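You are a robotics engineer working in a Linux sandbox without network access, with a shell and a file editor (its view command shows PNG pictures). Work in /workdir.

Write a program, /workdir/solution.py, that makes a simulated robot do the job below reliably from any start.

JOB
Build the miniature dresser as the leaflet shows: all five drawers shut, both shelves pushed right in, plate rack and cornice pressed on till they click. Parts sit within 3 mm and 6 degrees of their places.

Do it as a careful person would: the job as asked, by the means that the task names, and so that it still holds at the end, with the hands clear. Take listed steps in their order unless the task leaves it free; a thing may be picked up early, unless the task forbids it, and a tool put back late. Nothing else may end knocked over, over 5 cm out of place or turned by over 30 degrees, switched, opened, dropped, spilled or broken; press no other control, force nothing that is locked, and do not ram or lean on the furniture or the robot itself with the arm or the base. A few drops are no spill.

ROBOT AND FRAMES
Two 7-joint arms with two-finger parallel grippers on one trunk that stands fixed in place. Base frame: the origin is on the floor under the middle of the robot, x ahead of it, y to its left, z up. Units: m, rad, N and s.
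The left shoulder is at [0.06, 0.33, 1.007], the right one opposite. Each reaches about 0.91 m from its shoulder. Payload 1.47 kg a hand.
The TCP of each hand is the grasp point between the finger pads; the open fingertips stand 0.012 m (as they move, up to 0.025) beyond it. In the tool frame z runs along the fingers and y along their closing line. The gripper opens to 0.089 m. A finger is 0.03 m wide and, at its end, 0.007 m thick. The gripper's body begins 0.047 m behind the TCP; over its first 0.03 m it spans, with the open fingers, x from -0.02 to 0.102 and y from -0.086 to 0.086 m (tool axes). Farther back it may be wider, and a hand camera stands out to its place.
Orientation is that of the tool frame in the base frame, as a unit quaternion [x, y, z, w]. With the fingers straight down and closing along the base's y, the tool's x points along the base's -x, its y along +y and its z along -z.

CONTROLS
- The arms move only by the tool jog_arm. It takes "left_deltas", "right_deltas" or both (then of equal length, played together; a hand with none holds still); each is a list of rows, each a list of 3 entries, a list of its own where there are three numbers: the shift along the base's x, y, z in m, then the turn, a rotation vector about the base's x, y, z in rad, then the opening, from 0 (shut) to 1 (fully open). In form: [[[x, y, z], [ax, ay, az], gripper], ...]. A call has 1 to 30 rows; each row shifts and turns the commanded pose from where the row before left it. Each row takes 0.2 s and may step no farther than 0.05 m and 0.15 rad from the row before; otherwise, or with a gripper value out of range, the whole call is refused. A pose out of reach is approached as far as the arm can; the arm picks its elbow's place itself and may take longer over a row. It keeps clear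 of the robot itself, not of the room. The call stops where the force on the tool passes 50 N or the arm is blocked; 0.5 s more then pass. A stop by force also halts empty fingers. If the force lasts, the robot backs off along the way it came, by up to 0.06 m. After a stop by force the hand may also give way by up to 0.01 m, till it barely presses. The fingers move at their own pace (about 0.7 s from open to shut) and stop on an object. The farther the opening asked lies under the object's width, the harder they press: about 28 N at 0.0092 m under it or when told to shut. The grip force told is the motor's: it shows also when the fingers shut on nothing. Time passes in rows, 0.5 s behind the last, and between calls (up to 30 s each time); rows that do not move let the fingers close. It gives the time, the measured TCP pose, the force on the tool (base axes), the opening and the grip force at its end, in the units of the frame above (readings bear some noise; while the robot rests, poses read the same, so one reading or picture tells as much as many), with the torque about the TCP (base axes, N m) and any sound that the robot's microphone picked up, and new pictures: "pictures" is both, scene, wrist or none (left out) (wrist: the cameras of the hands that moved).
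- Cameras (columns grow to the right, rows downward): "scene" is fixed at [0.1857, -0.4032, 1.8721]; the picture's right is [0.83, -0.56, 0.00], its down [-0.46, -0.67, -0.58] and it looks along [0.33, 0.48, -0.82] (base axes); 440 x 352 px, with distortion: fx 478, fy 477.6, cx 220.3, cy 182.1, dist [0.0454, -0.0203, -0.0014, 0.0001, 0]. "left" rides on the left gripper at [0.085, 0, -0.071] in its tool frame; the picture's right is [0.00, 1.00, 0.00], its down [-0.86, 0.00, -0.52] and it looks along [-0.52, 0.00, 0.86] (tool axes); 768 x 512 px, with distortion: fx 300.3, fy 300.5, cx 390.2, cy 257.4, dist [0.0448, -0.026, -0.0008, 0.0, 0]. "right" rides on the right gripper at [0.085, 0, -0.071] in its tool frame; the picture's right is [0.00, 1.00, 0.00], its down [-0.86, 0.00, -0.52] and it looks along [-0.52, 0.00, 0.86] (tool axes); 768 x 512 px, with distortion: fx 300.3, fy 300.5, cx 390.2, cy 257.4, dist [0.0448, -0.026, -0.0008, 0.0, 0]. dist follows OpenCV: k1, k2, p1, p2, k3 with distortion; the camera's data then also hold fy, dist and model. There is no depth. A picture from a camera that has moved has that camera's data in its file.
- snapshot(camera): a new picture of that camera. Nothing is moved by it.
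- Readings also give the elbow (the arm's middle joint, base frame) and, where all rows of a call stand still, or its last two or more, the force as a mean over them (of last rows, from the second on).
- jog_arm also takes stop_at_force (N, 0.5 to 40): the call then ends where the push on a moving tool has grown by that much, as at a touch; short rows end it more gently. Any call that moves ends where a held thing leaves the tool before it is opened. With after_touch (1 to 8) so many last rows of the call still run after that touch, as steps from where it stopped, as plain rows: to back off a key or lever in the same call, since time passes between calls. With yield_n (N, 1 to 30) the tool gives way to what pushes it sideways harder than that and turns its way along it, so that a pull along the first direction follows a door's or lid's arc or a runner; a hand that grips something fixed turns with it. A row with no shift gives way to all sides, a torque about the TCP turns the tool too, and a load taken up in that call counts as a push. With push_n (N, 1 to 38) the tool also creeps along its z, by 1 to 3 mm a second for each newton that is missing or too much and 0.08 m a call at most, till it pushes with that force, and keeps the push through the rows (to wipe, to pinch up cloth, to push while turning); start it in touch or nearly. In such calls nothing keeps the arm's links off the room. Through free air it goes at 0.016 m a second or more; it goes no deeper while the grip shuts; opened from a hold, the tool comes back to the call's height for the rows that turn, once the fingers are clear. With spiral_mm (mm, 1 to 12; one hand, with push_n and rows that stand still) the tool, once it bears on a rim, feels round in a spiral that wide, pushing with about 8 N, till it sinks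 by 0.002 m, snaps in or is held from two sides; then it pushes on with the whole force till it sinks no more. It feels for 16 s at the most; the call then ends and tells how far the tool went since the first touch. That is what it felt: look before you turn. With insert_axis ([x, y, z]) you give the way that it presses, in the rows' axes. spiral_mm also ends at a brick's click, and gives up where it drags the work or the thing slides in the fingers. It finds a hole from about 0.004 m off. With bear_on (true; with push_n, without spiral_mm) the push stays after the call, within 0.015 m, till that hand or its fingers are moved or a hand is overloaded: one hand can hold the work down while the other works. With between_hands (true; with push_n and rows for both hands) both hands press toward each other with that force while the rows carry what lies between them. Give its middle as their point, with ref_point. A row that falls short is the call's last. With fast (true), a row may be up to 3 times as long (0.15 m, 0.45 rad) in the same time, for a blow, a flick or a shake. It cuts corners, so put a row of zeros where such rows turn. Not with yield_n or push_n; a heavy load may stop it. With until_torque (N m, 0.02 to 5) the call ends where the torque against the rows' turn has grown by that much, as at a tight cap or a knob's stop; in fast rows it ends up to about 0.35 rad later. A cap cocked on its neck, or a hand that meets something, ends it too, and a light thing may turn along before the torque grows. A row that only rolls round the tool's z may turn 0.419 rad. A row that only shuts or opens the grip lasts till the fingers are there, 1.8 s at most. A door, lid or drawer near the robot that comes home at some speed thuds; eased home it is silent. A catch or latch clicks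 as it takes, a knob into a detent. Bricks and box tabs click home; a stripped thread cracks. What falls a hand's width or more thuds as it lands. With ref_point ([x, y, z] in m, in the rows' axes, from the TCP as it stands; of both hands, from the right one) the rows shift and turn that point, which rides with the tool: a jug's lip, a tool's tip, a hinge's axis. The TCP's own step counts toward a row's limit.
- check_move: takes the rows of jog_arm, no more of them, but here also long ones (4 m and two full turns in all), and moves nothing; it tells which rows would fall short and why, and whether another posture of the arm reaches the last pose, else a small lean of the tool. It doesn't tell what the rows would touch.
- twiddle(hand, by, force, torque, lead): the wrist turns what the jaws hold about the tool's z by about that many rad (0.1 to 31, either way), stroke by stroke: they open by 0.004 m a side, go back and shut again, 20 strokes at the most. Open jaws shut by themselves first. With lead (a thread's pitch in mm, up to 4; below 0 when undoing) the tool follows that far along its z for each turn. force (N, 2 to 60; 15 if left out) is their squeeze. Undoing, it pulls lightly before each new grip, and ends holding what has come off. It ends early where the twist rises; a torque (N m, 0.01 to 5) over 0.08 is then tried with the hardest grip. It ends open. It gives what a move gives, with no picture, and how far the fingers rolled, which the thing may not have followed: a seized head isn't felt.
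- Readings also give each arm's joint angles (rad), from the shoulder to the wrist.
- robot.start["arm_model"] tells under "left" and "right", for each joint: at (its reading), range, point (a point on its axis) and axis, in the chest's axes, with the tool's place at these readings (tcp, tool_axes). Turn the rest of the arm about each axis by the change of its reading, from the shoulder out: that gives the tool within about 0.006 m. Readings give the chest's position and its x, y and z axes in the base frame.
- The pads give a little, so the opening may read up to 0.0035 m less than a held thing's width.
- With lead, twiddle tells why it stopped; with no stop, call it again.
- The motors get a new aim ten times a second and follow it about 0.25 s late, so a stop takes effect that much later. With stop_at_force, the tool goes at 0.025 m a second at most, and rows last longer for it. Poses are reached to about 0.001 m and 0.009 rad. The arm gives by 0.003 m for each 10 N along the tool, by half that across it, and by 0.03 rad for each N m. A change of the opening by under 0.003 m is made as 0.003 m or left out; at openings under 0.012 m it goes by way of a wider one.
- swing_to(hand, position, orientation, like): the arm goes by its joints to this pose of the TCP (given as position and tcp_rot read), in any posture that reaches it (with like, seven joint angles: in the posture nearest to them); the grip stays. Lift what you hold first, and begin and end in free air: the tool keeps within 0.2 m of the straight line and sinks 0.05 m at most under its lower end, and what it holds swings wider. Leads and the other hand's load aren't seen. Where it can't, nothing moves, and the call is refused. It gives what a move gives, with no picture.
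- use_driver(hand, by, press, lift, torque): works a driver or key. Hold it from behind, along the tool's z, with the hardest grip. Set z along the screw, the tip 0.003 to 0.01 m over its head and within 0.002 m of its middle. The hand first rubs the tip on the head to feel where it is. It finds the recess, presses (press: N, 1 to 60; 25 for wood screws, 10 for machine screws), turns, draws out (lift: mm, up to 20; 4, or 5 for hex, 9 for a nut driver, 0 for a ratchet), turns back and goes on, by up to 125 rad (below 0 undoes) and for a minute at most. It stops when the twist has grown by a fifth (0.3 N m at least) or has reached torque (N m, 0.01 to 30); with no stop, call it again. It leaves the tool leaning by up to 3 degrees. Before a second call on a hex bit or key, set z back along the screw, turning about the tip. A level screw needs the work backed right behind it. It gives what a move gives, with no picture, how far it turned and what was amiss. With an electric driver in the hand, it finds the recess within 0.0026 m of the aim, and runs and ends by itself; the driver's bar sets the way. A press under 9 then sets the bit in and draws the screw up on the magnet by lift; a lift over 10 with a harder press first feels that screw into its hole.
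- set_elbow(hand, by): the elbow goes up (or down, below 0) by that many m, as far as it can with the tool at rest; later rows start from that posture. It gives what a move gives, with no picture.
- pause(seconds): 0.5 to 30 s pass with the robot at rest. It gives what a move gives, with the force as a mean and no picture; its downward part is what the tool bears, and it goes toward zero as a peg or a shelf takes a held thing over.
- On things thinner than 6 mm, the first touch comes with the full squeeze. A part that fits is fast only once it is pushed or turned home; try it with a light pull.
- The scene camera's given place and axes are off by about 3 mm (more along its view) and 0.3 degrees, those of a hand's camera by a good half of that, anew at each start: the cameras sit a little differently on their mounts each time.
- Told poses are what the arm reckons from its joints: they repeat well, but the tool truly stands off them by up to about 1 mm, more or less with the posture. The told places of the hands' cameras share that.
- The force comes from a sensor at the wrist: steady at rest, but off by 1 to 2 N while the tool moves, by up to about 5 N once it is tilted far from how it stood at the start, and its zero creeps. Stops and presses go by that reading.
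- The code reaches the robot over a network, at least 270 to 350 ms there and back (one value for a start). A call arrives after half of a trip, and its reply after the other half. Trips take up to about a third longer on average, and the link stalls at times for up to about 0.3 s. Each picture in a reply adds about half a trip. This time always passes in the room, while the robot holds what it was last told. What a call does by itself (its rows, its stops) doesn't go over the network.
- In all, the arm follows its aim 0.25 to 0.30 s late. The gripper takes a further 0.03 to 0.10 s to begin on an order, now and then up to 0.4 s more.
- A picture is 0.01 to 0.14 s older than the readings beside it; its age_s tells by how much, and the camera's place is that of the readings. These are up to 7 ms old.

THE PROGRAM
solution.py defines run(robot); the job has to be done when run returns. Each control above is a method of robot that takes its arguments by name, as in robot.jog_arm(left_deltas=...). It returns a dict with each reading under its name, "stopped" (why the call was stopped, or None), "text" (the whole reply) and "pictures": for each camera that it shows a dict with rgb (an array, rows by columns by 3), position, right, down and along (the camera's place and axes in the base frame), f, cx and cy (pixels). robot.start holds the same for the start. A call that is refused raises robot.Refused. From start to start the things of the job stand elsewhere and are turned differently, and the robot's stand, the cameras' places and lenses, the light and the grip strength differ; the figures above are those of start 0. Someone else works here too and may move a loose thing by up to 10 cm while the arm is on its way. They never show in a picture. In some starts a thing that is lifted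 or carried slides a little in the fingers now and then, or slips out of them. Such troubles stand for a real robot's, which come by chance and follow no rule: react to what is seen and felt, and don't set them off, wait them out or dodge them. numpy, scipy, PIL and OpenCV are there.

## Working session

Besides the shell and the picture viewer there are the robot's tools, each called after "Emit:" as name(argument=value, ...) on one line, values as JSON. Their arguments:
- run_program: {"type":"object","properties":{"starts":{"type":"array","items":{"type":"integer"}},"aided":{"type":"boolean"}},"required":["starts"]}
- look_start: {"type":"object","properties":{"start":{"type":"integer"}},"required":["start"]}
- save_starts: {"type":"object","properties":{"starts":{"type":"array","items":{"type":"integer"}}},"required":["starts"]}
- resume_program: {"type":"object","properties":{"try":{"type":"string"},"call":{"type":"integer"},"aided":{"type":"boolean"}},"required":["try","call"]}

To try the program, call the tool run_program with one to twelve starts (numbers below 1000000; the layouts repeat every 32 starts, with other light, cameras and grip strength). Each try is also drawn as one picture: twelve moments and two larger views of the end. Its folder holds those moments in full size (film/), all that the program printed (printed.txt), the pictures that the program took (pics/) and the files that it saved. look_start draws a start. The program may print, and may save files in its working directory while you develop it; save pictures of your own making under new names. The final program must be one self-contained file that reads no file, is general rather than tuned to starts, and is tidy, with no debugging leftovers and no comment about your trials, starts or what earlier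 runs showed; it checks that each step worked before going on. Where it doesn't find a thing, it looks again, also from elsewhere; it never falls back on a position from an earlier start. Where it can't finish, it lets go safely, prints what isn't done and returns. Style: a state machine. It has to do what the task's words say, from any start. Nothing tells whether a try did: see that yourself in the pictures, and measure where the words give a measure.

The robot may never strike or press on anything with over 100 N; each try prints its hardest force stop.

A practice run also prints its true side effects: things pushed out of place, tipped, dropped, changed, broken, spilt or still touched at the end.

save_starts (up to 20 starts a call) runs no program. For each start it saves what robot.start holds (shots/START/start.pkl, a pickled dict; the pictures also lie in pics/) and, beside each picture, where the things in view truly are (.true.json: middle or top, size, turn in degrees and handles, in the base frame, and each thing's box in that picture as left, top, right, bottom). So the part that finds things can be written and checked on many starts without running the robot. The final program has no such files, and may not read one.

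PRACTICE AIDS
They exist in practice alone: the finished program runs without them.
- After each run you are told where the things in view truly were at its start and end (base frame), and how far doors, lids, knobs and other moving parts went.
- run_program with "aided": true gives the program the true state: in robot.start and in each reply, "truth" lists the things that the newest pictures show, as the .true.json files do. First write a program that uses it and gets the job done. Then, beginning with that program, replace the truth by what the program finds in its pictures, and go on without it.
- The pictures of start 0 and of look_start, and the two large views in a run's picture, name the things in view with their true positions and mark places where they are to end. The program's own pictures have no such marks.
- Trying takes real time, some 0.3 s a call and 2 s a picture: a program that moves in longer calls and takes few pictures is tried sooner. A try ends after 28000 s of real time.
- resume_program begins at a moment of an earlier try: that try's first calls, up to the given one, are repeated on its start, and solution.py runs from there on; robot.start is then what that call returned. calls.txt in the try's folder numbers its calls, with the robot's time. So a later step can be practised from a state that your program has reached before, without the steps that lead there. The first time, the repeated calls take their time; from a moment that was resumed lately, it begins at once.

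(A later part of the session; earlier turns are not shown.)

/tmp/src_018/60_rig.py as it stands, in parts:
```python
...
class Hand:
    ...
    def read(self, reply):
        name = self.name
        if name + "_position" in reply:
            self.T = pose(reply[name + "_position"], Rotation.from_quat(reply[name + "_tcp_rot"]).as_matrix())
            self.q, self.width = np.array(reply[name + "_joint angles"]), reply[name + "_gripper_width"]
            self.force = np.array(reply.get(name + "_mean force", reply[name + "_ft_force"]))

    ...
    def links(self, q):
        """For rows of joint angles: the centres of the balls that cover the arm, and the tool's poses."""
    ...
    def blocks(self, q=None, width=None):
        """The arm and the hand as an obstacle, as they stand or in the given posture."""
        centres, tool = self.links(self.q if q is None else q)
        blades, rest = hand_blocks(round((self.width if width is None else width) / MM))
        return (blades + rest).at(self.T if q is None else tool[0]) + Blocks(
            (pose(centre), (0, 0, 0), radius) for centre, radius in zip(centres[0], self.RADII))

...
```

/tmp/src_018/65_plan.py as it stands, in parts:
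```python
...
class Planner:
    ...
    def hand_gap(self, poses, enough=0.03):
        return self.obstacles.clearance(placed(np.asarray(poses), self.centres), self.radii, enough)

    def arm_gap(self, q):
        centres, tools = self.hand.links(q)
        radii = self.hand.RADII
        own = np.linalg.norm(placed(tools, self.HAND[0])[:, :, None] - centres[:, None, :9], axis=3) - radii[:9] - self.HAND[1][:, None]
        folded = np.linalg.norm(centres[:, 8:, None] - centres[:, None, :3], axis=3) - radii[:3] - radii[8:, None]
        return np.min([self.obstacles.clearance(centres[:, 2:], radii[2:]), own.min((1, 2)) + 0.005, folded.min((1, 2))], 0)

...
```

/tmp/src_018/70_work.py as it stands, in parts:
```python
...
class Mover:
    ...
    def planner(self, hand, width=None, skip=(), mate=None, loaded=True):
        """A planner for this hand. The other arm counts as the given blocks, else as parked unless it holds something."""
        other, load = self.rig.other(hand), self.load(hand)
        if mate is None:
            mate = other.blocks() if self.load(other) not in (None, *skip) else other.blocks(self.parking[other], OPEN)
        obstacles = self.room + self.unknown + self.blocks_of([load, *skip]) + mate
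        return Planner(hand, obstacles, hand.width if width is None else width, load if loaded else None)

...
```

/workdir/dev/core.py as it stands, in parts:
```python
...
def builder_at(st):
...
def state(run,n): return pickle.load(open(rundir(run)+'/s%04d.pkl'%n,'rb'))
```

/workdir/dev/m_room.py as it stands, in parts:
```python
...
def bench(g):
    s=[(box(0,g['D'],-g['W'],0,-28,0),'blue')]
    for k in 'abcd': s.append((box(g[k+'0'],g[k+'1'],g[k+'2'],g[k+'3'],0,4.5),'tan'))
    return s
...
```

View /workdir/dev/v/a.png

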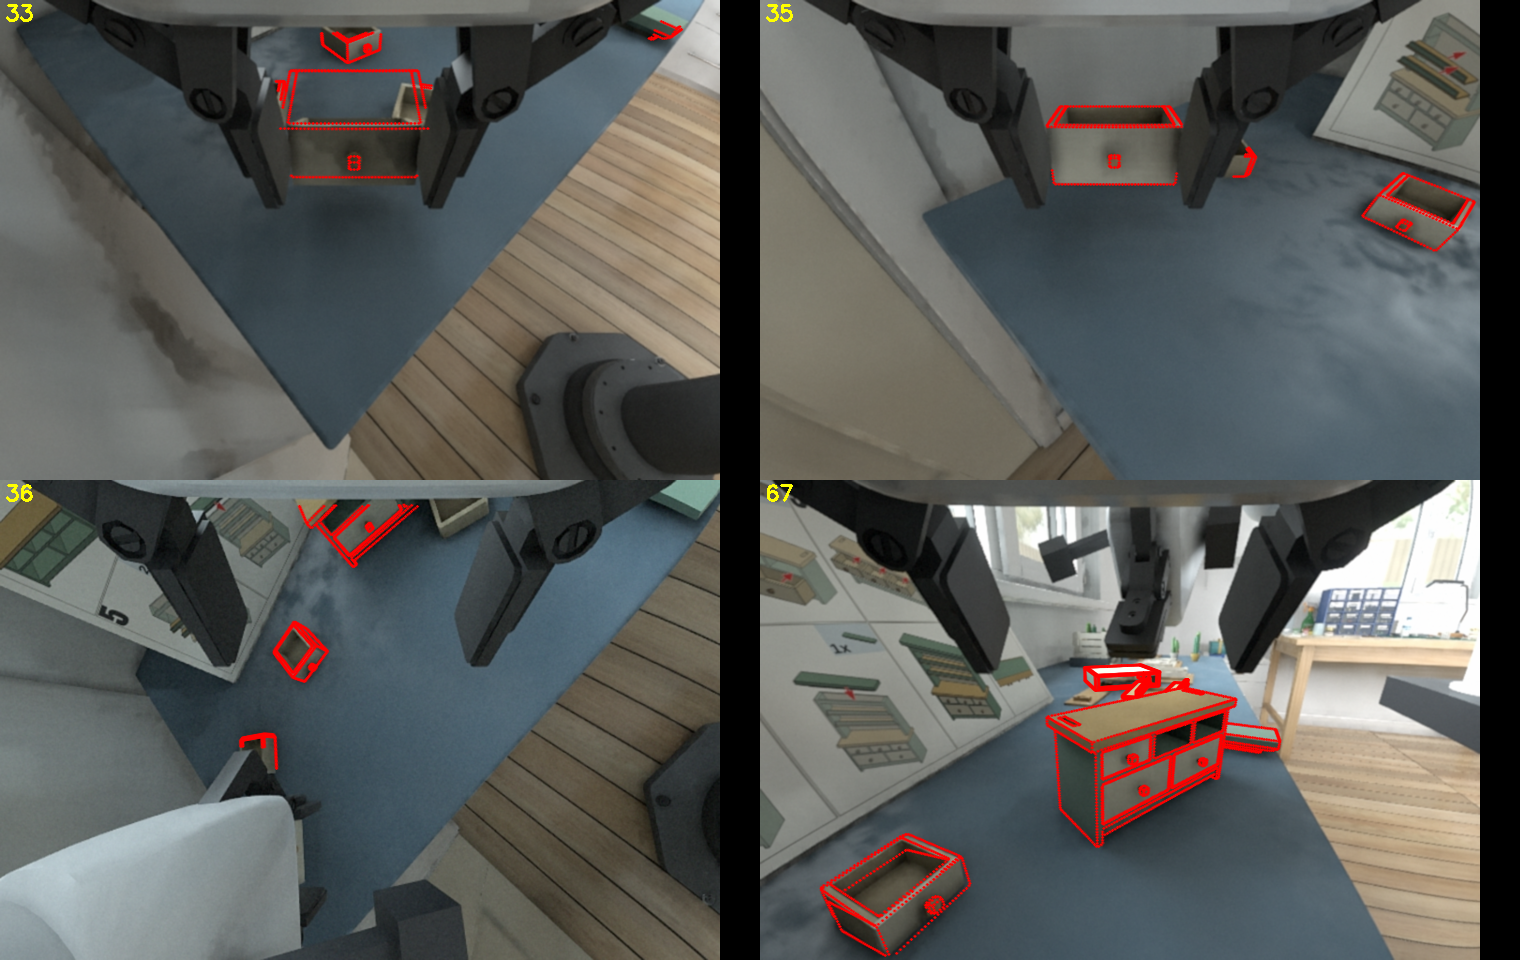

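```bash
cd /workdir; cat src/65_plan.py src/60_rig.py; sed -n '/^STAND/,$p' src/48_parts.py | head -60
```

```text
# ---------------------------------------------------------------- postures and ways

JOINT_WEIGHTS = np.array([1.2, 1.5, 1.0, 1.0, 0.6, 0.6, 0.4])


def between(poses, step=0.02, angle=0.15):
    """The poses, with more put in on the straight ways between them."""
    found = [poses[0]]
    for A, B in zip(poses, poses[1:]):
        count = int(np.ceil(max(*np.divide(gap(A, B), (step, angle)), 1e-3)))
        found += [blend(A, B, (i + 1) / count) for i in range(count)]
    return np.array(found)


def joint_distance(a, b):
    return np.linalg.norm((a - b) * JOINT_WEIGHTS, axis=-1)


class Planner:
    """Finds postures and free ways for one hand, opened so far and with this load, among obstacles."""

    HAND = np.array([(0, 0, -0.02), (0, 0, -0.1), (0.09, 0, -0.085)]), np.array([0.05, 0.06, 0.035])

    def __init__(self, hand, obstacles, width, load=None):
        self.hand, self.arm, self.obstacles, self.load = hand, hand.arm, obstacles, load
        self.centres, self.radii = hand_balls(round(width / MM))
        if load:
            self.centres = np.vstack([self.centres, apply(load.T, load.kind.balls[0])])
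            self.radii = np.concatenate([self.radii, load.kind.balls[1]])

    def hand_gap(self, poses, enough=0.03):
        return self.obstacles.clearance(placed(np.asarray(poses), self.centres), self.radii, enough)

    def arm_gap(self, q):
        centres, tools = self.hand.links(q)
        radii = self.hand.RADII
        own = np.linalg.norm(placed(tools, self.HAND[0])[:, :, None] - centres[:, None, :9], axis=3) - radii[:9] - self.HAND[1][:, None]
        folded = np.linalg.norm(centres[:, 8:, None] - centres[:, None, :3], axis=3) - radii[:3] - radii[8:, None]
        return np.min([self.obstacles.clearance(centres[:, 2:], radii[2:]), own.min((1, 2)) + 0.005, folded.min((1, 2))], 0)

    def shunning(self, q):
        """For each posture, how many of those that the arm lately didn't get to are near it."""
        return sum((joint_distance(q, shunned) < 0.5 for shunned in self.hand.shunned), np.zeros(len(q)))

    def postures(self, poses, starts=None):
        """The postures at the first pose from which the tool can be led through the others.

        Gives each at the first pose and at the last, with a cost that grows near limits and obstacles.
        """
        q = self.arm.postures(poses[0], 4 * DEG) if starts is None else np.atleast_2d(starts)
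        q = q[self.arm.slack(q) > 0.06]
        q = q[self.arm_gap(q) > 0] if len(q) else q
        if not len(q):
            return q, q, np.zeros(0)
        track, ok = self.arm.follow(q, between(poses, 0.04, 0.25))
        flat = track.reshape(-1, 7)
        J = self.arm.jacobian(flat)[0] * np.array([3, 3, 3, 1, 1, 1])[:, None]
        slack, room, agility = (values.reshape(len(q), -1).min(1) for values in (
            self.arm.slack(flat), self.arm_gap(flat), np.linalg.svd(J, compute_uv=False)[:, -1]))
        ok &= (slack > 0.06) & (room > 0) & (agility > 0.04)
        cost = 7 * np.maximum(0, 0.4 - slack) + 40 * np.maximum(0, 0.04 - room) + 10 * np.maximum(0, 0.25 - agility)
        return q[ok], track[ok, -1], (cost + 5 * self.shunning(q))[ok]

    def best(self, poses, near=None):
        """The best way through tool poses, with its first and last posture and its cost; or None."""
        first, last, cost = self.postures(poses)
        if not len(cost):
            return None
        cost = cost + 0.6 * joint_distance(first, self.hand.q if near is None else near)
        return SimpleNamespace(hand=self.hand, tools=poses, first=first[cost.argmin()], last=last[cost.argmin()], cost=cost.min())

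    def follows(self, poses, strain=np.inf):
        """Whether the arm gets through the tool poses from the posture that it has."""
        return bool((self.postures(poses, self.hand.q)[2] < strain).any())

    def route(self, goal, allowed=None):
        """The postures to swing through to the goal, or None. Allowed may rule out some tool poses.

        A tree of free ways grows from each end toward ever more scattered postures, until the two have met a few times.
        """
        ends = np.array([self.hand.q, goal])
        hand_margin = np.minimum(0.02, self.hand_gap(self.arm.frames(ends)[3]) - 1 * MM)
        arm_margin = np.minimum(0.015, self.arm_gap(ends) - 2 * MM)

        def clear(q):
            tools = self.arm.frames(q)[3]
            away = np.maximum(0, joint_distance(q[:, None], ends) - 0.1)
            good = (self.arm.slack(q) > min(0.03, self.arm.slack(ends).min() - 0.01))
            good &= self.arm_gap(q) > np.minimum(0.015, (arm_margin + 0.03 * away).min(1))
            if allowed:
                good &= allowed(tools) | (away.min(1) == 0)
            margin = np.where(away > 0, np.maximum(hand_margin, 0) + 0.04 * away, hand_margin).min(1)
            good[good] = self.hand_gap(tools[good]) > np.minimum(0.02, margin[good])
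            return good

        def reach(a, b):
            line = np.linspace(a, b, int(joint_distance(a, b) / 0.025) + 3)
            for start in range(1, len(line), 16):
                good = clear(line[start:start + 16])
                if not good.all():
                    return line[max(0, start + good.argmin() - 3)]
            return b

        def grow(tree, target):
            path = tree[joint_distance(np.array([path[-1] for path in tree]), target).argmin()]
            path = [*path, reach(path[-1], target)]
            if joint_distance(*path[-2:]) > 0.05:
                tree.append(path)
            return path

        def shortened(path):
            if len(path) < 3:
                return path
            last = next((i for i in range(len(path) - 1, 1, -1) if reach(path[0], path[i]) is path[i]), 1)
            return [path[0], *shortened(path[last:])]

        random, trees, found = np.random.default_rng(len(self.hand.shunned)), [[[q]] for q in ends], []
        if reach(ends[0], goal) is goal:
            return self.swings(*ends)
        for i in range(500):
            target = ends[0] + np.clip(random.uniform(-0.3, 1.3), 0, 1) * (goal - ends[0])
            one = grow(trees[i % 2], target + random.normal(0, random.uniform(0.05, 0.15 + i / 400), 7) / JOINT_WEIGHTS)
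            two = grow(trees[1 - i % 2], one[-1])
            if two[-1] is one[-1]:
                found.append(shortened((one + two[-2::-1])[::1 - 2 * (i % 2)]))
            if len(found) + i // 60 > 3 and found:
                path = min(found, key=lambda path: (joint_distance(np.array(path[1:]), path[:-1]) + 0.3).sum())
                return [q for a, b in zip(path, path[1:]) for q in self.swings(a, b)]
        return None

    def swings(self, a, b):
        """Splits a way so that in each swing the tool keeps near a straight line."""
        places = self.arm.frames(np.linspace(a, b, 13))[3][:, :3, 3]
        stray = np.linalg.norm(places - np.linspace(places[0], places[-1], 13), axis=1).max()
        if stray < 0.1 and places[:, 2].min() > places[(0, -1), 2].min() - 0.025:
            return [b]
        return self.swings(a, (a + b) / 2) + self.swings((a + b) / 2, b)


# ---------------------------------------------------------------- the robot

class Trouble(Exception):
    """A step didn't go as it should."""


class Blocked(Trouble):
    """An arm can't get to a posture."""


class Hand:
    """One arm with its gripper and its camera, as last read. Aim is the pose that the tool was last told."""

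    RADII = np.array([0.08, 0.1, 0.07, 0.07, 0.09, 0.065, 0.06, 0.06, 0.06, 0.075, 0.06])

    def __init__(self, name, start):
        self.name, self.arm = name, Arm(start["arm_model"][name], start["chest position"])
        self.asked, self.mount, self.tints, self.shunned = OPEN, MOUNT, [], []
        self.read(start)
        self.aim = self.T

    def read(self, reply):
        name = self.name
        if name + "_position" in reply:
            self.T = pose(reply[name + "_position"], Rotation.from_quat(reply[name + "_tcp_rot"]).as_matrix())
            self.q, self.width = np.array(reply[name + "_joint angles"]), reply[name + "_gripper_width"]
            self.force = np.array(reply.get(name + "_mean force", reply[name + "_ft_force"]))

    def reckon_aim(self, stopped):
        """A stop makes the pose reached the aim. Otherwise only an arm that presses on something stands off its aim."""
        if stopped:
            self.aim = self.T
        elif np.linalg.norm(self.force) < 3:
            self.aim = blend(self.aim, self.T, 0.2) if near(self.aim, self.T, 1.5, 1) else self.T

    def links(self, q):
        """For rows of joint angles: the centres of the balls that cover the arm, and the tool's poses."""
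        arm = self.arm
        R, elbow, wrist, tool = arm.frames(q)
        shoulder = np.broadcast_to(arm.shoulder, elbow.shape)
        return np.stack([shoulder - 0.15 * EZ, shoulder, *(shoulder + R[2] @ (arm.upper * (0, 0, s)) for s in (0.4, 0.7)), elbow,
                         *(elbow + R[3] @ (arm.fore * (x, 0, s)) for x, s in ((0.8, 0.22), (1, 0.42), (1, 0.6), (1, 0.8))),
                         wrist, wrist + R[5] @ (arm.hand * (0.6, 0, 0))], 1), tool

    def blocks(self, q=None, width=None):
        """The arm and the hand as an obstacle, as they stand or in the given posture."""
        centres, tool = self.links(self.q if q is None else q)
        blades, rest = hand_blocks(round((self.width if width is None else width) / MM))
        return (blades + rest).at(self.T if q is None else tool[0]) + Blocks(
            (pose(centre), (0, 0, 0), radius) for centre, radius in zip(centres[0], self.RADII))

    def screens(self):
        """What of the arm and the hand can hide things."""
        centres = self.links(self.q)[0][0]
        blades, rest = hand_blocks(round(self.width / MM))
        rods = [Blocks.rod(centres[a], centres[b], 0.05) for a, b in ((1, 4), (5, 9), (9, 10))]
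        return sum(rods, (blades + rest).at(self.T, 0.8 * MM))


class Rig:
    """Talks to the robot and keeps its readings."""

    def __init__(self, robot):
        self.robot = robot
        self.left, self.right = self.hands = Hand("left", robot.start), Hand("right", robot.start)
        self.reply, self.clicks = robot.start, 0

    def other(self, hand):
        return self.right if hand is self.left else self.left

    def call(self, control, **arguments):
        try:
            self.reply = getattr(self.robot, control)(**arguments)
        except self.robot.Refused as refusal:
            raise Blocked(f"the robot refused a move ({refusal})") from None
        for hand in self.hands:
            hand.read(self.reply)
        self.clicks += any(sound in str(self.reply.get("heard")) for sound in ("snap", "click"))
        return self.reply.get("stopped")

    def rows(self, hand, rows, **options):
        """Plays rows of a shift and a turn. Tells why the robot stopped short, if it did."""
        for start in range(0, len(rows), 30):
            deltas, aim = [], hand.aim
            for step, spin_by in rows[start:start + 30]:
                deltas.append([list(map(float, step)), list(map(float, spin_by)), min(1.0, float(hand.asked / OPEN))])
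                aim = moved(turned_about(aim, aim[:3, 3], spin_by), step)
            stopped = self.call("jog_arm", **{hand.name + "_deltas": deltas}, **options)
            hand.aim = aim
            hand.reckon_aim(stopped)
            if stopped:
                self.other(hand).reckon_aim(False)
                return stopped
        return None

    def jog(self, hand, poses, pace=0.015, **options):
        """Moves the tool straight from pose to pose, and lets it come to rest."""
        rows, last = [], hand.aim
        for T in poses:
            step, spin_by = T[:3, 3] - last[:3, 3], rotvec(T @ inv(last))
            count = int(np.ceil(max(np.linalg.norm(step) / pace, np.linalg.norm(spin_by) / min(0.13, 10 * pace), 1e-3)))
            rows += [(step / count, spin_by / count)] * count
            last = T
        return self.rows(hand, rows + [(np.zeros(3), np.zeros(3))], **options)

    def grip(self, hand, width):
        hand.asked = min(OPEN, width)
        return self.rows(hand, [(np.zeros(3), np.zeros(3))] * 2)

    def swing(self, hand, q, T=None):
        T = hand.arm.tool(q) if T is None else T
        stopped = self.call("swing_to", hand=hand.name, position=T[:3, 3].tolist(),
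                            orientation=Rotation.from_matrix(T[:3, :3]).as_quat().tolist(), like=q.tolist())
        hand.aim = T if near(T, hand.T, 1.5, 1) else hand.T
        return stopped

    def view_of(self, picture, hand=None):
        told = pose(picture["position"], Rotation.from_matrix(
            np.column_stack([picture["right"], picture["down"], picture["along"]])).as_matrix())
        tools = {each.name: each.T for each in self.hands}
        if hand:
            tools[hand.name] = hand.T = told @ inv(MOUNT)
        screens = self.left.screens() + self.right.screens()
        return View(picture, hand.T @ hand.mount if hand else told, tools, screens)

    def snap(self, hand):
        self.call("snapshot", camera=hand.name)
        return self.view_of(self.reply["pictures"][hand.name], hand)

    def calibrate(self, hand, picture):
        """Finds where the camera truly sits from where it shows the fingers. Tells whether it did."""
        fingers, view = Thing(finger_outline(hand.width), np.eye(4)), View(picture, MOUNT)
        search(fingers, [view], spread(7, 0), count=3000)
        refine([fingers], [view], [spread(3, 0)], priors=[np.eye(4)])
        hand.mount = inv(fingers.T) @ MOUNT
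        return support(fingers, [view]) > 0.6
STAND = Blocks.of((-200, 170, -470, 470, 600, 745))
TABLE_TOP = 0.73
```

```bash
cd /workdir; cat src/48_parts.py | head -170; cat src/40_arm.py
```

```text
# ---------------------------------------------------------------- the parts (mm; x across, front toward -y, z up)

class Kind:
    """A kind of part: its looks, its bulk, the ways in which it can lie and where it can be pinched.

    A pinch is the axis along which the fingers close, the box (mm) that they close on, a cost, and perhaps an angle by which
    axis and box are skewed about the part's upright, for a grip from corner to corner.
    Turned end for end about its middle (mm), a part looks nearly the same.
    """

    def __init__(self, name, solids, blocks, pinches=(), middle=(0, 0, 0), spacing=2.0):
        self.name, self.shape, self.blocks, self.pinches = name, Shape(solids, spacing), blocks, list(pinches)
        self.middle, self.bulk = np.array(middle) * MM, Blocks([(pose(self.shape.centre), self.shape.half, 0.0)])
        volumes = [ConvexHull(solid).volume for solid in self.shape.solids]
        self.weight_point = np.average([solid.min(0) + solid.max(0) for solid in self.shape.solids], 0, volumes) / 2

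    def joined(self, other, seat):
        """This kind with a part of another kind fixed to it."""
        both = copy.copy(self)
        both.shape, both.blocks = self.shape.joined(other.shape, seat[:3, 3]), self.blocks + other.blocks.at(seat)
        both.bulk = self.bulk + other.bulk.at(seat)
        if other is RACK:
            both.pinches = self.pinches + [(axis, limits + np.repeat(seat[:3, 3], 2) / MM, cost) for axis, limits, cost in other.pinches]
        for cached in ("corners", "balls", "grips", "rests"):
            vars(both).pop(cached, None)
        return both

    def corners(self):
        points = np.vstack(self.shape.solids)
        return points[ConvexHull(points).vertices]

    def balls(self):
        return self.blocks.balls(4 * MM, 12 * MM)

    def grips(self):
        return [grip for axis, limits, *rest in self.pinches for grip in grips_on(self, axis, np.reshape(limits, (3, 2)) * MM, *rest)]

    def laid(self, down):
        """Its pose on the plane z = 0 with this side down and its middle over the origin."""
        T = pose(R=axes(-np.asarray(down, float), EY if abs(down[1]) < 0.7 else EZ).T)
        middle = apply(T, self.shape.centre)
        return moved(T, (-middle[0], -middle[1], -apply(T, self.corners)[:, 2].min()))

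    def rests(self):
        """The poses in which it stays lying, the upright one first."""
        found = [self.laid(-EZ)]
        for plane in facets(self.corners)[0]:
            T = self.laid(plane[:3])
            points, weight = apply(T, self.corners), apply(T, self.weight_point)
            foot = ConvexHull(points[points[:, 2] < 0.3 * MM, :2]).equations
            steady = -(foot[:, :2] @ weight[:2] + foot[:, 2]).max() > 0.14 * weight[2]
            if steady and all(plane[:3] @ other[2, :3] > -0.99 for other in found):
                found.append(T)
        return found


def grips_on(kind, axis, limits, cost, skew=0.0):
    """The tool poses, in a part's frame, in which the pads get enough of a pinch and the hand clears the part.

    Grips with the same slant differ only in where they take hold.
    """
    closing, (u, v) = np.eye(3)[axis], [i for i in range(3) if i != axis]
    sizes, middle = np.ptp(limits, axis=1), limits.mean(1)
    width, most = sizes[axis], min(sizes[u], 0.028) * min(sizes[v], 0.028)
    spots = np.tile(middle, (24 * 24, 1))
    spots[:, [u, v]] += (np.array(list(itertools.product(np.arange(24), repeat=2))) - 11.5) / 24 * sizes[[u, v]]
    grips, frame = [], turned_about(np.eye(4), middle, EZ * skew)
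    for angle in np.arange(24) * 15 * DEG:
        R = axes(np.cos(angle) * np.eye(3)[u] + np.sin(angle) * np.eye(3)[v], closing)
        local = (spots - middle) @ R
        span = np.abs(local[:, 0]).max() + 8 * MM
        for side in np.linspace(-span, span, 2 * int(np.ceil(span / min(0.012, span / 5))) + 1):
            under = np.abs(local[:, 0] - side) < 0.014
            for depth in local[under, 2].min() + np.array([5.3, 9, 12, 16, 21, 27]) * MM if under.any() else ():
                held = under & (local[:, 2] < depth - 1 * MM) & (local[:, 2] > depth - 0.037)
                share = min(1, held.mean() * sizes[u] * sizes[v] / most)
                if share > 0.18 and (R[2, 2] < -0.3 or not skew):
                    lever = np.linalg.norm((spots[held].mean(0) - kind.weight_point)[[u, v]])
                    for flip in (0, np.pi):
                        T = frame @ pose(middle + R @ (side, 0, depth - tip(width)), R) @ turn(EZ * flip)
                        grips.append(SimpleNamespace(T=T, width=width, slant=(axis + skew, round(width / MM), angle, flip),
                                                     cost=cost + 2.5 * (1 - share) ** 2 + 20 * lever))
    poses = np.array([grip.T for grip in grips])
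    centres, radii = (np.concatenate(pair) for pair in zip(*(hand_balls(round(width / MM + more)) for more in (4, 10))))
    free = np.min([kind.blocks.clearance(placed(poses @ shift(z=-back), centres), radii, 0.004) for back in (0, 0.02)], 0)
    return [grip for grip, room in zip(grips, free) if room > 1.2 * MM]


def both_sides(*solids):
    return [*solids, *((mirrored(points), colour) for points, colour in solids)]


def make_base():
    green, top = "green", "yellow"
    solids = [(box(-58.8, 58.8, -25.5, 25.5, 64.2, 70), top), (box(-60.1, 60.1, -22.5, 20.5, 11, 14), green),
              (box(-60.1, 60.1, -22.5, 20.5, 41, 44), green), (box(-60.1, 60.1, -22.5, 20.5, 61, 64.2), green),
              (box(-1.5, 1.5, -22.5, 20.5, 14, 41), green), (box(-60.1, 60.1, 20.5, 23.5, 11, 64.2), green),
              (box(-60.1, 60.1, -20.7, -17.7, 4, 11), green)]
    solids += both_sides((box(58.8, 63.3, -25.5, 0.2, 64.2, 70), top), (box(58.8, 63.3, 18.7, 25.5, 64.2, 70), top),
                         (box(63.3, 68.1, -25.5, 25.5, 64.2, 70), top), (box(60.1, 64, -22.5, 23.5, 0, 64.2), green),
                         (box(19, 22, -22.5, 20.5, 44, 61), green))
    return Kind("base", solids, Blocks.of((-64, 64, -22.5, 23.5, 0, 64), (-68, 68, -25.5, 25.5, 64, 70)),
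                [(1, (-35, 35, -25.5, 25.5, 64, 70), 0), (1, (-35, 35, -22.5, 23.5, 11, 14), 3),
                 (2, (-64, -60, -22, 23, 0, 70), 3), (2, (60, 64, -22, 23, 0, 70), 3)], (0, 0, 35))


def make_drawer(name, w, h):
    def ring(radius, y):
        return [(radius * np.cos(a), y, h / 2 + radius * np.sin(a)) for a in np.arange(4) * np.pi / 2 + np.pi / 4]
    solids = [(box(-w, w, 0, 3.2, 0, h), "beige"), (box(3.1 - w, w - 3.1, 3.2, 39.3, 0, 2.5), "beige"),
              (hull(box(-w, w, 39.3, 39.3, 0, h), box(1.3 - w, w - 1.3, 42.4, 42.4, 1.2, h - 1.3)), "beige"),
              *both_sides((box(w - 3.1, w, 3.2, 39.3, 0, h), "beige")), (hull(ring(2.9, -2.8), ring(2.9, -6.2)), "brown")]
    blocks = Blocks.of((-w, w, 0, 3.2, 0, h), (-w, w, 39.3, 42.4, 0, h), (-w, 3.1 - w, 0, 42.4, 0, h),
                       (w - 3.1, w, 0, 42.4, 0, h), (-w, w, 0, 42.4, 0, 2.5), (-2.5, 2.5, -6.3, 0, h / 2 - 2.5, h / 2 + 2.5))
    pinches = [(0, (-w, w, 0, 39, 0, h), 0), (1, (-w, w, 0, 42.4, 1, h - 1), 0.5), (2, (-w, w, 0, 39, 0, h), 1)]
    corner = np.hypot(w, 21.2)
    pinches += [(0, (-corner, corner, 20.7, 21.7, 0, h), 5, side * np.arctan2(21.2, w)) for side in (1, -1)]
    return Kind(name, solids, blocks, pinches, (0, 21.2, h / 2), 1.5)


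def make_rack():
    def runner(z0, z1, flare0, flare1):
        return hull(box(58, 61, -14, -14, z0 + flare0, z1 - flare1), box(58, 61, -11.6, 11, z0, z1)), "green"
    solids = [(box(-61, 61, 11, 14, 0, 96), "white"), (box(-58, 58, -14, -11, 87, 96), "green")]
    solids += both_sides((box(61, 64, -14, 14, 0, 96), "green"), runner(0, 30.1, 0, 1.1), runner(33.8, 58.1, 1.1, 1.1),
                         runner(61.8, 96, 1.1, 0), (hull(box(59, 63, -9, 9, -4, 0), box(60.2, 61.8, -7.8, 7.8, -6, -6)), "green"))
    blocks = Blocks.of((-64, -58, -14, 14, 0, 96), (58, 64, -14, 14, 0, 96), (-61, 61, 11, 14, 0, 96),
                       (-58, 58, -14, -11, 87, 96), (-63, -59, -9, 9, -6, 0), (59, 63, -9, 9, -6, 0))
    pinches = [(1, (-50, 50, -14, 14, 87, 96), 0), (1, (-50, 50, 11, 14, 0, 96), 0.5),
               (1, (-64, -58, -14, 14, 10, 96), 1), (1, (58, 64, -14, 14, 10, 96), 1),
               (0, (-64, -58, -14, 11, 10, 80), 1), (0, (58, 64, -14, 11, 10, 80), 1)]
    return Kind("plate rack", solids, blocks, pinches, (0, 0, 48))


def make_shelf():
    solids = [(hull(box(-60.6, 60.6, 0, 22, 0, 3.1), box(-59.6, 59.6, 24.3, 24.3, 0, 3.1)), "yellow"),
              (box(-57, 57, 0, 3, 3.1, 11), "green")]
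    return Kind("shelf", solids, Blocks.of((-60.6, 60.6, 0, 24.3, 0, 3.1), (-57, 57, 0, 3, 0, 11)),
                [(1, (-59, 59, 0, 24.3, 0, 3.1), 0), (2, (-57, 57, 0, 3, 0, 11), 0), (1, (-57, 57, 0, 3, 3.1, 11), 0.5),
                 (2, (-59, 59, 12, 24.3, 0, 3.1), 0.5)],
                (0, 12.15, 1.5), 1.5)


def make_cornice():
    solids = [(hull(box(-65, 65, -15, 14, 0, 0), box(-70, 70, -20, 14, 5, 13)), "green"),
              (hull(box(-57.7, 57.7, -10.7, 10.7, -4, 0), box(-56.5, 56.5, -9.5, 9.5, -6, -6)), "tan")]
    return Kind("cornice", solids, Blocks.of((-70, 70, -20, 14, 0, 13), (-57.7, 57.7, -10.7, 10.7, -6, 0)),
                [(1, (-60, 60, -20, 14, 5, 13), 0), (2, (-56, 56, -9.5, 9.5, -6, 13), 0.5)], (0, -3, 9))


BASE, RACK, SHELF, CORNICE = make_base(), make_rack(), make_shelf(), make_cornice()
WIDE, SMALL = make_drawer("wide drawer", 28.85, 26.1), make_drawer("small drawer", 18.6, 16.15)
DRAWERS = (WIDE, SMALL)
KIT = {BASE: 1, RACK: 1, CORNICE: 1, SHELF: 2, WIDE: 2, SMALL: 3}


class Slot:
    """A part's place on the base, and the way along which it goes there; further out than free (mm) it is loose."""

    def __init__(self, name, kind, place, way, free):
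        self.name, self.kind, self.seat, self.way, self.free = name, kind, pose(np.array(place) * MM), way, free * MM
        self.pressed = way[2] < 0
        self.nose = kind.corners[kind.corners @ way > (kind.corners @ way).max() - 1 * MM]



# ---------------------------------------------------------------- arm kinematics

def spin(axis, angles):
    """Rotations about the y (1) or z (2) axis, one for each angle."""
    c, s = np.cos(angles), np.sin(angles)
    R = np.zeros(np.shape(angles) + (3, 3))
    i, j = (axis + 1) % 3, (axis + 2) % 3
    R[..., axis, axis], R[..., i, i], R[..., j, j], R[..., j, i], R[..., i, j] = 1, c, c, s, -s
    return R


class Arm:
    """Forward and inverse kinematics. Straightened, the joints turn about z, y, z, y, z, y, z."""

    AXES = (2, 1, 2, 1, 2, 1, 2)

    def __init__(self, model, chest):
        T, points, self.sign = np.eye(4), [], np.ones(7)
        for i, (axis, point, at) in enumerate(zip(model["axis"], model["point"], model["at"])):
            points.append(apply(T, point))
            self.sign[i] = np.sign((T[:3, :3] @ axis)[self.AXES[i]])
            T = T @ turned_about(np.eye(4), point, -at * unit(axis))
        tool = T @ pose(model["tcp"], np.transpose(model["tool_axes"]))
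        self.shoulder = np.asarray(chest) + points[0]
        self.upper, self.fore, self.hand = ((b - a) * (1, 0, 1) for a, b in (
            (points[0], points[3]), (points[3], points[5]), (points[5], tool[:3, 3])))
        self.tool_axes = np.round(tool[:3, :3])
        self.low, self.high = np.transpose(model["range"])

    def frames(self, q):
        """For rows of joint angles: each link's axes, the elbow, the wrist and the tool's pose."""
        q = np.atleast_2d(q) * self.sign
        R = [spin(2, q[:, 0])]
        for i in range(1, 7):
            R.append(R[-1] @ spin(self.AXES[i], q[:, i]))
        elbow = self.shoulder + R[2] @ self.upper
        wrist = elbow + R[3] @ self.fore
        tool = np.tile(np.eye(4), (len(q), 1, 1))
        tool[:, :3, :3], tool[:, :3, 3] = R[6] @ self.tool_axes, wrist + R[5] @ self.hand
        return R, elbow, wrist, tool

    def tool(self, q):
        return self.frames(q)[3][0]

    def slack(self, q):
        """How far the nearest joint is from its end; a straight elbow counts as an end."""
        q = np.atleast_2d(q)
        return np.minimum(np.minimum(q - self.low, self.high - q).min(1), q[:, 3] - 0.42)

    def postures(self, T, step=2 * DEG):
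        """All the ways to reach a tool pose, sampled along the last joint."""
        q7 = np.arange(self.low[6], self.high[6], step)
        R6 = T[:3, :3] @ self.tool_axes.T @ spin(2, -q7)
        reach = T[:3, 3] - R6 @ self.hand - self.shoulder
        length = np.linalg.norm(reach, axis=1)
        a, b = np.linalg.norm(self.upper), np.linalg.norm(self.fore)
        bend = (length ** 2 - a * a - b * b) / (2 * a * b)
        q4 = np.arccos(np.clip(bend, -1, 1)) + np.arctan2(*self.upper[::2]) - np.arctan2(*self.fore[::2])
        reach4 = spin(1, -q4) @ self.upper + self.fore
        reach6 = np.einsum("nji,nj->ni", R6, reach)
        lean = reach4[:, 2] / np.hypot(reach6[:, 0], reach6[:, 2])
        ok = (np.abs(bend) < 1) & (np.abs(lean) < 1)
        q4, q7, R6, reach4, reach6, lean = (v[ok] for v in (q4, q7, R6, reach4, reach6, lean))
        found = []
        for side in (1, -1):
            q6 = np.arctan2(-reach6[:, 0], reach6[:, 2]) + side * np.arccos(lean)
            reach5 = np.einsum("nij,nj->ni", spin(1, q6), reach6)
            q5 = np.arctan2(0, reach4[:, 0]) - np.arctan2(reach5[:, 1], reach5[:, 0])
            R3 = R6 @ spin(1, -q6) @ spin(2, -q5) @ spin(1, -q4)
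            for flip in (1, -1):
                q1 = np.arctan2(flip * R3[:, 1, 2], flip * R3[:, 0, 2])
                q2 = flip * np.arccos(np.clip(R3[:, 2, 2], -1, 1))
                q3 = np.arctan2(flip * R3[:, 2, 1], -flip * R3[:, 2, 0])
                found.append(np.column_stack([q1, q2, q3, q4, q5, q6, q7]))
        q = (np.vstack(found) * self.sign - self.low) % (2 * np.pi) + self.low
        return q[self.slack(q) > 0]

    def jacobian(self, q):
        R, elbow, wrist, tool = self.frames(q)
        tip = tool[:, :3, 3]
        pivots = [self.shoulder] * 3 + [elbow, wrist, wrist, tip]
        about = np.stack([R[i][:, :, self.AXES[i]] * self.sign[i] for i in range(7)], 1)
        levers = np.stack([tip - p for p in pivots], 1)
        return np.concatenate([np.cross(about, levers), about], 2).transpose(0, 2, 1), tool

    def follow(self, q, poses):
        """The joint angles on the way through tool poses, from each row of q, moving least.

        Also tells for each row whether all the poses are reached.
        """
        q = np.atleast_2d(q).copy()
        track, ok = [], np.ones(len(q), bool)
        for T in poses:
            for _ in range(3):
                J, tool = self.jacobian(q)
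                D = T[:3, :3] @ tool[:, :3, :3].transpose(0, 2, 1)
                error = np.hstack([T[:3, 3] - tool[:, :3, 3], (D[:, (2, 0, 1), (1, 2, 0)] - D[:, (1, 2, 0), (2, 0, 1)]) / 2])
                Jt = J.transpose(0, 2, 1)
                q += np.clip((Jt @ np.linalg.solve(J @ Jt + 1e-4 * np.eye(6), error[..., None]))[..., 0], -0.3, 0.3)
            ok &= np.abs(error).max(1) < 2 * MM
            track.append(q.copy())
        return np.stack(track, 1), ok
```

```bash
cd /workdir; sed -n '170,200p' src/48_parts.py; cat dev/trace.py; sed -n 136p runs/018_start23/log.txt; cat > /tmp/a.py <<'E'
exec(open('/workdir/dev/core.py').read())
for c in (142,147):
    st=state('18/23',c); w=builder_at(st)
    print(c,'bench',w.bench.T[:3,3])
    for h in w.hands:
        cen,tool=h.links(h.q)
        print(h.name,h.q,h.T[:3,3],h.T[:3,2]); 
        if c==147: print(np.round(cen[0],3))
    h=w.hands[0]; p=w.planner(h,mate=w.hands[1].blocks())
    print('arm gap',p.arm_gap(h.q[None]),'hand gap',p.hand_gap([h.T],0.1))
E
python3 /tmp/a.py
```

```text
    def out(self, distance):
        return moved(self.seat, -distance * self.way)


# In the order of the leaflet.
SLOTS = [Slot("left wide drawer", WIDE, (-30.75, -22.3, 14.4), EY, 42.4), Slot("right wide drawer", WIDE, (30.75, -22.3, 14.4), EY, 42.4),
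         Slot("left small drawer", SMALL, (-41, -22.3, 44.4), EY, 42.4), Slot("middle small drawer", SMALL, (0, -22.3, 44.4), EY, 42.4),
         Slot("right small drawer", SMALL, (41, -22.3, 44.4), EY, 42.4), Slot("plate rack", RACK, (0, 9.5, 70), -EZ, 6),
         Slot("lower shelf", SHELF, (0, -3.8, 100.4), EY, 25), Slot("upper shelf", SHELF, (0, -3.8, 128.4), EY, 25),
         Slot("cornice", CORNICE, (0, 9.5, 166), -EZ, 6)]

# The table with the holders that are screwed to it, from the front left corner of its top.
BENCH = Kind("table", [(box(0, 520, -1320, 0, -28, 0), "blue"), (box(96, 201, -688, -564, 0, 4.5), "tan"),
                       (box(236, 284, -705.5, -545.5, 0, 4.5), "tan"), (box(91, 316, -874.5, -758, 0, 4.5), "tan"),
                       (box(131, 268, -1091, -914, 0, 4.5), "tan")], Blocks.of((0, 520, -1320, 0, -100, 0)), spacing=8.0)
HOLDERS = Blocks.of((96, 201, -688, -564, 0, 4.5), (102, 194, -668, -660, 0, 13), (102, 194, -592, -584, 0, 13),
                    (236, 284, -705.5, -545.5, 0, 4.5), (246, 274, -692.5, -680.5, 0, 12), (246, 274, -570.5, -558.5, 0, 12),
                    (91, 316, -874.5, -758, 0, 4.5))
# The other kit, the walls, the window sill and the door's lever.
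SURROUNDINGS = Blocks.of((102, 305, -860, -772, 0, 26), (131, 268, -1091, -914, 0, 30), (315, 470, -1095, -900, 0, 150),
                         (60, 330, -1320, -1110, 0, 130), (-1000, 600, 22, 200, -730, 1500), (535, 700, -1500, 100, -730, 1500),
                         (490, 600, -1500, -100, 110, 200), (-190, -70, -30, 50, 255, 325))
LEAFLET = Kind("leaflet", [(apply(turn(-30 * DEG * EX), box(-210, 210, 0, 1, 3, 300)), "white")],
               Blocks.of((-211, 211, -1, 12, 0, 302)).at(turn(-30 * DEG * EX)) + Blocks.of((-211, 211, 10, 170, 0, 6)), spacing=6.0)
LEAFLET_NEAR = upright(0.305, -0.356, 0, -90 * DEG)
STAND = Blocks.of((-200, 170, -470, 470, 600, 745))
TABLE_TOP = 0.73


import pickle,time,traceback,base64,os
np.set_printoptions(precision=2,suppress=True,linewidth=200)
_T0=time.process_time(); _N=[0]; _W=[None]; _log=open('log.txt','w')
def log(*a): print(*a,file=_log,flush=True)
def _p(T): return '(%.3f %.3f %.3f y%.0f t%.0f)'%(*T[:3,3],heading(T[:,0])/DEG,np.arccos(np.clip(T[2,2],-1,1))/DEG)
def _d(A,B): o=offset(A,B); return '[%.1f %.1f %.1f|%.1f %.1f %.1f]'%(*(o[:3]/MM),*(o[3:]/DEG))
def _wrap(cls,name,after=None,before=None):
    f=getattr(cls,name)
    def g(self,*a,**k):
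        b=before(self,*a,**k) if before else None
        r=f(self,*a,**k)
        if after: after(self,r,b,*a,**k)
        return r
    setattr(cls,name,g)
_calls=[0]
def _call(self,r,b,control,**k):
    _calls[0]+=1; t=self.reply['text']
    extra={x:v for x,v in self.reply.items() if 'sound' in x or 'hear' in x}
    snd=[l for l in t.split('\n') if any(w in l for w in('click','thud','sound','hear','crack'))]
    if r or snd or extra: log('    call',_calls[0],control,'STOP' if r else '',(r or '')[:0 if 'as much as was asked' in (r or '') else 200],snd,extra,[(h.force.round(1).tolist(),round(h.width/MM,1)) for h in self.hands])
_wrap(Rig,'call',_call)
_init=View.__init__
def _i(self,picture,*a,**k): _init(self,picture,*a,**k); self.picture=picture
View.__init__=_i
_last=[None]
def _flush():
    if _last[0]:
        n,v=_last[0]; w=_W[0]
        pic={k:x for k,x in v.picture.items() if k!='rgb'}; pic['jpg']=cv2.imencode('.png',np.asarray(v.picture['rgb']))[1]
        pickle.dump(dict(pic=pic,camera=v.camera,tools=v.tools,screens=v.screens.rows,table=v.table,state=_state(w),truth=v.truth),open(f'v{n:03d}.pkl','wb')); _last[0]=None
def _state(w): return dict(parts=[(p.plain.name,p.T,p.hand,p.pinched,p.facing,p.twin) for p in w.parts],fitted={SLOTS.index(s):o for s,o in w.fitted.items()},done=[SLOTS.index(s) for s in w.done],truth=w.rig.reply.get('truth'),bench=w.bench.T,leaflet=w.leaflet.T,
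    mounts=[h.mount for h in w.hands],tints=[h.tints for h in w.hands],asked=[h.asked for h in w.hands],q=[h.q for h in w.hands],T=[h.T for h in w.hands],width=[h.width for h in w.hands],
    parking=[w.parking[h] for h in w.hands],clicked=[SLOTS.index(s) for s in w.clicked],gone=w.gone,model=_W[1],calls=_calls[0])
def _snap(self,r,b,hand): _N[0]+=1; _last[0]=(_N[0],r); r.n=_N[0]; r.truth=self.rig.reply.get('truth')
_wrap(Observer,'snap',_snap,lambda s,h:_flush())
_KN={'dresser base':BASE,'wide dresser drawer':WIDE,'small dresser drawer':SMALL,'plate rack':RACK,'dresser shelf':SHELF,'dresser cornice':CORNICE}
def _tr(s,part):
    T=s.where(part); c=apply(T,part.plain.shape.centre); tt=[t for t in s.rig.reply.get('truth') or [] if _KN.get(t['name']) is part.plain]
    if not tt: return ''
    t=min(tt,key=lambda t:np.linalg.norm(c-t['centre'])); d=np.linalg.norm(c-t['centre'])/MM; a=wrap(heading(T[:,0])-t['yaw']*DEG)/DEG*(t['tilt']<30); b=np.arccos(np.clip(T[2,2],-1,1))/DEG-t['tilt']
    return ' TRUTH off %.0fmm yaw %.0f tilt %.0f'%(d,a,b) if d>4 or abs(a)>4 or abs(b)>4 else ''
_wrap(Observer,'track',lambda s,r,b,part,view,**k:log('    track v%d'%view.n,part.kind.name,part.hand or '','' if r else 'FAILED',_d(b,part.T),'r%.2f'%rating(part,[view],s.others(part))+_tr(s,part)),lambda s,part,*a,**k:part.T)
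_wrap(Observer,'tie',lambda s,r,b,view,part:log('    tie v%d'%view.n,part.kind.name,r,(view.camera-b)[:3,3]/MM),lambda s,view,part:view.camera)
_wrap(Observer,'weigh_facing',lambda s,r,b,part,views:(b[0]<3*DECIDED or b[0]!=part.facing) and log('    facing',part.kind.name,round(b[0]),'->',round(part.facing),'TURNED' if gap(b[1],part.T)[1]>1 else ''),lambda s,part,*a:(part.facing,part.T))
_wrap(Observer,'find',lambda s,r,b,*a:log('    found',[(p.kind.name,_p(p.T@pose(p.shape.centre)),round(p.facing)) for p in s.parts if p not in b]),lambda s,*a:list(s.parts))
_wrap(Mover,'lose',None,lambda s,p:log('    LOSE',p.kind.name,_p(s.where(p)),'v',_N[0]))
def _mis(s,part,slot): return _d(s.dresser.T@slot.seat,s.where(part))+' left %.1f aside %.1f ang %.1f'%tuple(np.array(s.misfit(part,slot))/(MM,MM,DEG))
_wrap(Handler,'measure',lambda s,r,b,part,w=None:log('    measure v%d'%_N[0],_mis(s,part,s.slot),'dresser',_d(b,s.dresser.T)),lambda s,*a:s.dresser and s.dresser.T)
_wrap(Handler,'gauge',lambda s,r,b,slot,view:log('    gauge v%d'%view.n,slot.name,r and round(r/MM,1)))
_wrap(Handler,'bear',lambda s,r,b,hand,f:_calls[0]>b[2] and log('    bear',round(f),hand.name,'calls',_calls[0]-b[2],'df',hand.force-b[1],'moved',(hand.T-b[0])[:3,3]/MM,'aim',(hand.aim-hand.T)[:3,3]/MM),lambda s,hand,f:(hand.T,hand.force,_calls[0]))
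_wrap(Handler,'relax',lambda s,r,b,hand:_calls[0]>b and log('    relax',hand.name,_calls[0]-b,hand.force),lambda s,hand:_calls[0])
_wrap(Handler,'lead_in',lambda s,r,b,*a:log('    lead_in',r,[h.force.round(1).tolist() for h in s.hands]))
_sw=Rig.swing
def _swing(self,hand,q,T=None):
    try: return _sw(self,hand,q,T)
    except Blocked:
        o=self.other(hand); line=np.linspace(hand.q,q,9); P=Planner(hand,o.blocks(),hand.width)
        log('    refused',hand.name,hand.q.round(2).tolist(),q.round(2).tolist(),o.q.round(2).tolist(),'armgap',P.arm_gap(line)*1000//1,'handgap',P.hand_gap(hand.arm.frames(line)[3],0.08)*1000//1); raise
Rig.swing=_swing
def _tell(m):
    if not m: return 'NONE'
    p,d=m.pick,m.drop; f=lambda s:'-' if s is None else ','.join('%g'%round(x,2) for x in s)
    s='%s c%.1f pick %s g%s o%.0f'%(p.hand.name[0],m.cost,f(p.slant),(p.grip.T[:3,3]*1000).round(),p.opening*1000)
    if m.meeting: s+=' -> %s %s g%s at %s'%(d.hand.name[0],f(d.grip.slant),(d.grip.T[:3,3]*1000).round(),m.meeting.giving.tools[0][:3,3])
    return s+(' slot left %.0f'%(d.aim.left*1000) if d.aim.slot else ' table '+_p(d.aim.poses[-1]))+' o%.0f'%(d.opening*1000)
_wrap(Builder,'move_for',lambda s,r,b,part,site:log('    move',part.kind.name,_tell(r)))
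_wrap(Chooser,'best_touch',lambda s,r,b,*a:log('    tips',r and (r.hand.name,round(float(r.cost),1),(inv(s.dresser.T)@r.tools[-1])[:3,2:].T*[[1],[1000]]) and '%s c%.1f %s %s'%(r.hand.name,r.cost,(inv(s.dresser.T)@r.tools[-1])[:3,2],(inv(s.dresser.T)@r.tools[-1])[:3,3]/MM)))
_wrap(Handler,'close',lambda s,r,b,hand,lo,hi,name:log('    closed %.1f (%.1f..%.1f)'%(hand.width/MM,lo/MM,hi/MM),hand.force))
_wrap(Mover,'touch',lambda s,r,b,hand,T,force,*a:log('    touch',force,r,'moved %.1f short %.1f'%(gap(b,hand.T)[0]/MM,gap(T,hand.T)[0]/MM),hand.force),lambda s,hand,*a:hand.T)
_count=collections.Counter()
for _s in State:
    def _b(s,name=_s.name):
        _count[name]+=1
        log('%s %s call %d t=%s cpu %.0f'%(name,s.slot and s.slot.name,_calls[0],s.rig.reply.get('time'),time.process_time()-_T0))
        if s.bench and name in('PLAN','DELIVER','SEAT','CHECK'): pickle.dump(_state(s),open('s%04d.pkl'%_calls[0],'wb'))
        if len(s.done)>=STOP_AT or sum(_count.values())>MAX_STEPS: raise SystemExit
    if _s is not State.DONE: _wrap(Builder,'on_'+_s.name.lower(),None,_b)
_tinit=Trouble.__init__
def _ti(self,m): _tinit(self,m); log('  TROUBLE',m,'call',_calls[0],'v',_N[0])
Trouble.__init__=_ti
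KINDS={k.name:k for k in KIT}
def restore(w,d):
    w.parking=dict(zip(w.hands,d['parking'])); w.furnish(d['bench'],d['leaflet'])
    for h,m,t,a in zip(w.hands,d['mounts'],d['tints'],d['asked']): h.mount,h.tints,h.asked=m,t,a
    for n,T,hand,pi,fa,tw in d['parts']:
        p=Part(KINDS[n],T); p.hand,p.pinched,p.facing,p.twin=hand,pi,fa,tw; w.parts.append(p)
    w.done={SLOTS[i] for i in d['done']}; w.clicked={SLOTS[i] for i in d['clicked']}; w.gone=d['gone']; _calls[0]=d['calls']
    for i,o in d['fitted'].items(): w.fit(SLOTS[i],o)
STOP_AT,MAX_STEPS,RESUME,SKIP=99,250,None,0
def run(robot):
    d=RESUME and pickle.loads(base64.b64decode(RESUME))
    if d:
        st=dict(robot.start); st.update(d['model'])
        for n,T,q,wd in zip(('left','right'),d['T'],d['q'],d['width']):
            for k,v in (('position',T[:3,3]),('tcp_rot',Rotation.from_matrix(T[:3,:3]).as_quat()),('joint angles',q),('gripper_width',wd),('ft_force',np.zeros(3))): st.setdefault(n+'_'+k,v)
        robot.start.update(st)
    w=Builder(robot); _W[:]=[w,{k:robot.start[k] for k in('arm_model','chest position')}]
    if d:
        restore(w,d); w.on_orient=lambda:State.PLAN
    try: w.run()
    except SystemExit: pass
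    except Exception: traceback.print_exc(file=_log); print(traceback.format_exc()[-700:])
    _flush(); print('done',len(w.done),'cpu %.0f'%(time.process_time()-_T0),'calls',_calls[0],'views',_N[0])
    call 147 swing_to STOP stopped (left hand): the arm was blocked; the commanded pose is now the measured one [] {} [([0.2, -0.4, 0.1], 0.0), ([0.3, -0.5, 0.1], 88.8)]
142 bench [0.4796 0.4608 0.7306]
left [ 1.48   0.892 -1.459  2.466  1.497  0.73   1.627] [0.5115 0.36   0.8112] [ 0.3449  0.0628 -0.9365]
right [ 0.752  0.644 -0.009  1.587  0.887  0.552 -2.328] [0.5471 0.1869 0.8757] [ 0.0731  0.6138 -0.7861]
arm gap [0.0376] hand gap [0.0379]
147 bench [0.4796 0.4608 0.7306]
left [ 0.604 -0.197 -0.696  2.318  0.466  1.253 -0.724] [0.4199 0.2561 0.95  ] [-0.1716 -0.5494 -0.8178]
[[0.06  0.33  0.857]
 [0.06  0.33  1.007]
 [0.041 0.343 1.122]
 [0.027 0.353 1.208]
 [0.064 0.368 1.302]
 [0.161 0.377 1.311]
 [0.227 0.379 1.286]
 [0.278 0.379 1.252]
 [0.335 0.379 1.213]
 [0.392 0.379 1.175]
 [0.434 0.387 1.161]]
right [ 0.752  0.644 -0.009  1.587  0.887  0.552 -2.328] [0.5472 0.1865 0.8757] [ 0.0731  0.6138 -0.7861]
[[ 0.06  -0.33   0.857]
 [ 0.06  -0.33   1.007]
 [ 0.111 -0.282  1.101]
 [ 0.15  -0.246  1.171]
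 [ 0.219 -0.181  1.21 ]
 [ 0.291 -0.115  1.213]
 [ 0.338 -0.072  1.183]
 [ 0.374 -0.039  1.145]
 [ 0.414 -0.003  1.103]
 [ 0.454  0.034  1.061]
 [ 0.499  0.035  1.066]]
arm gap [0.0239] hand gap [0.0284]
```

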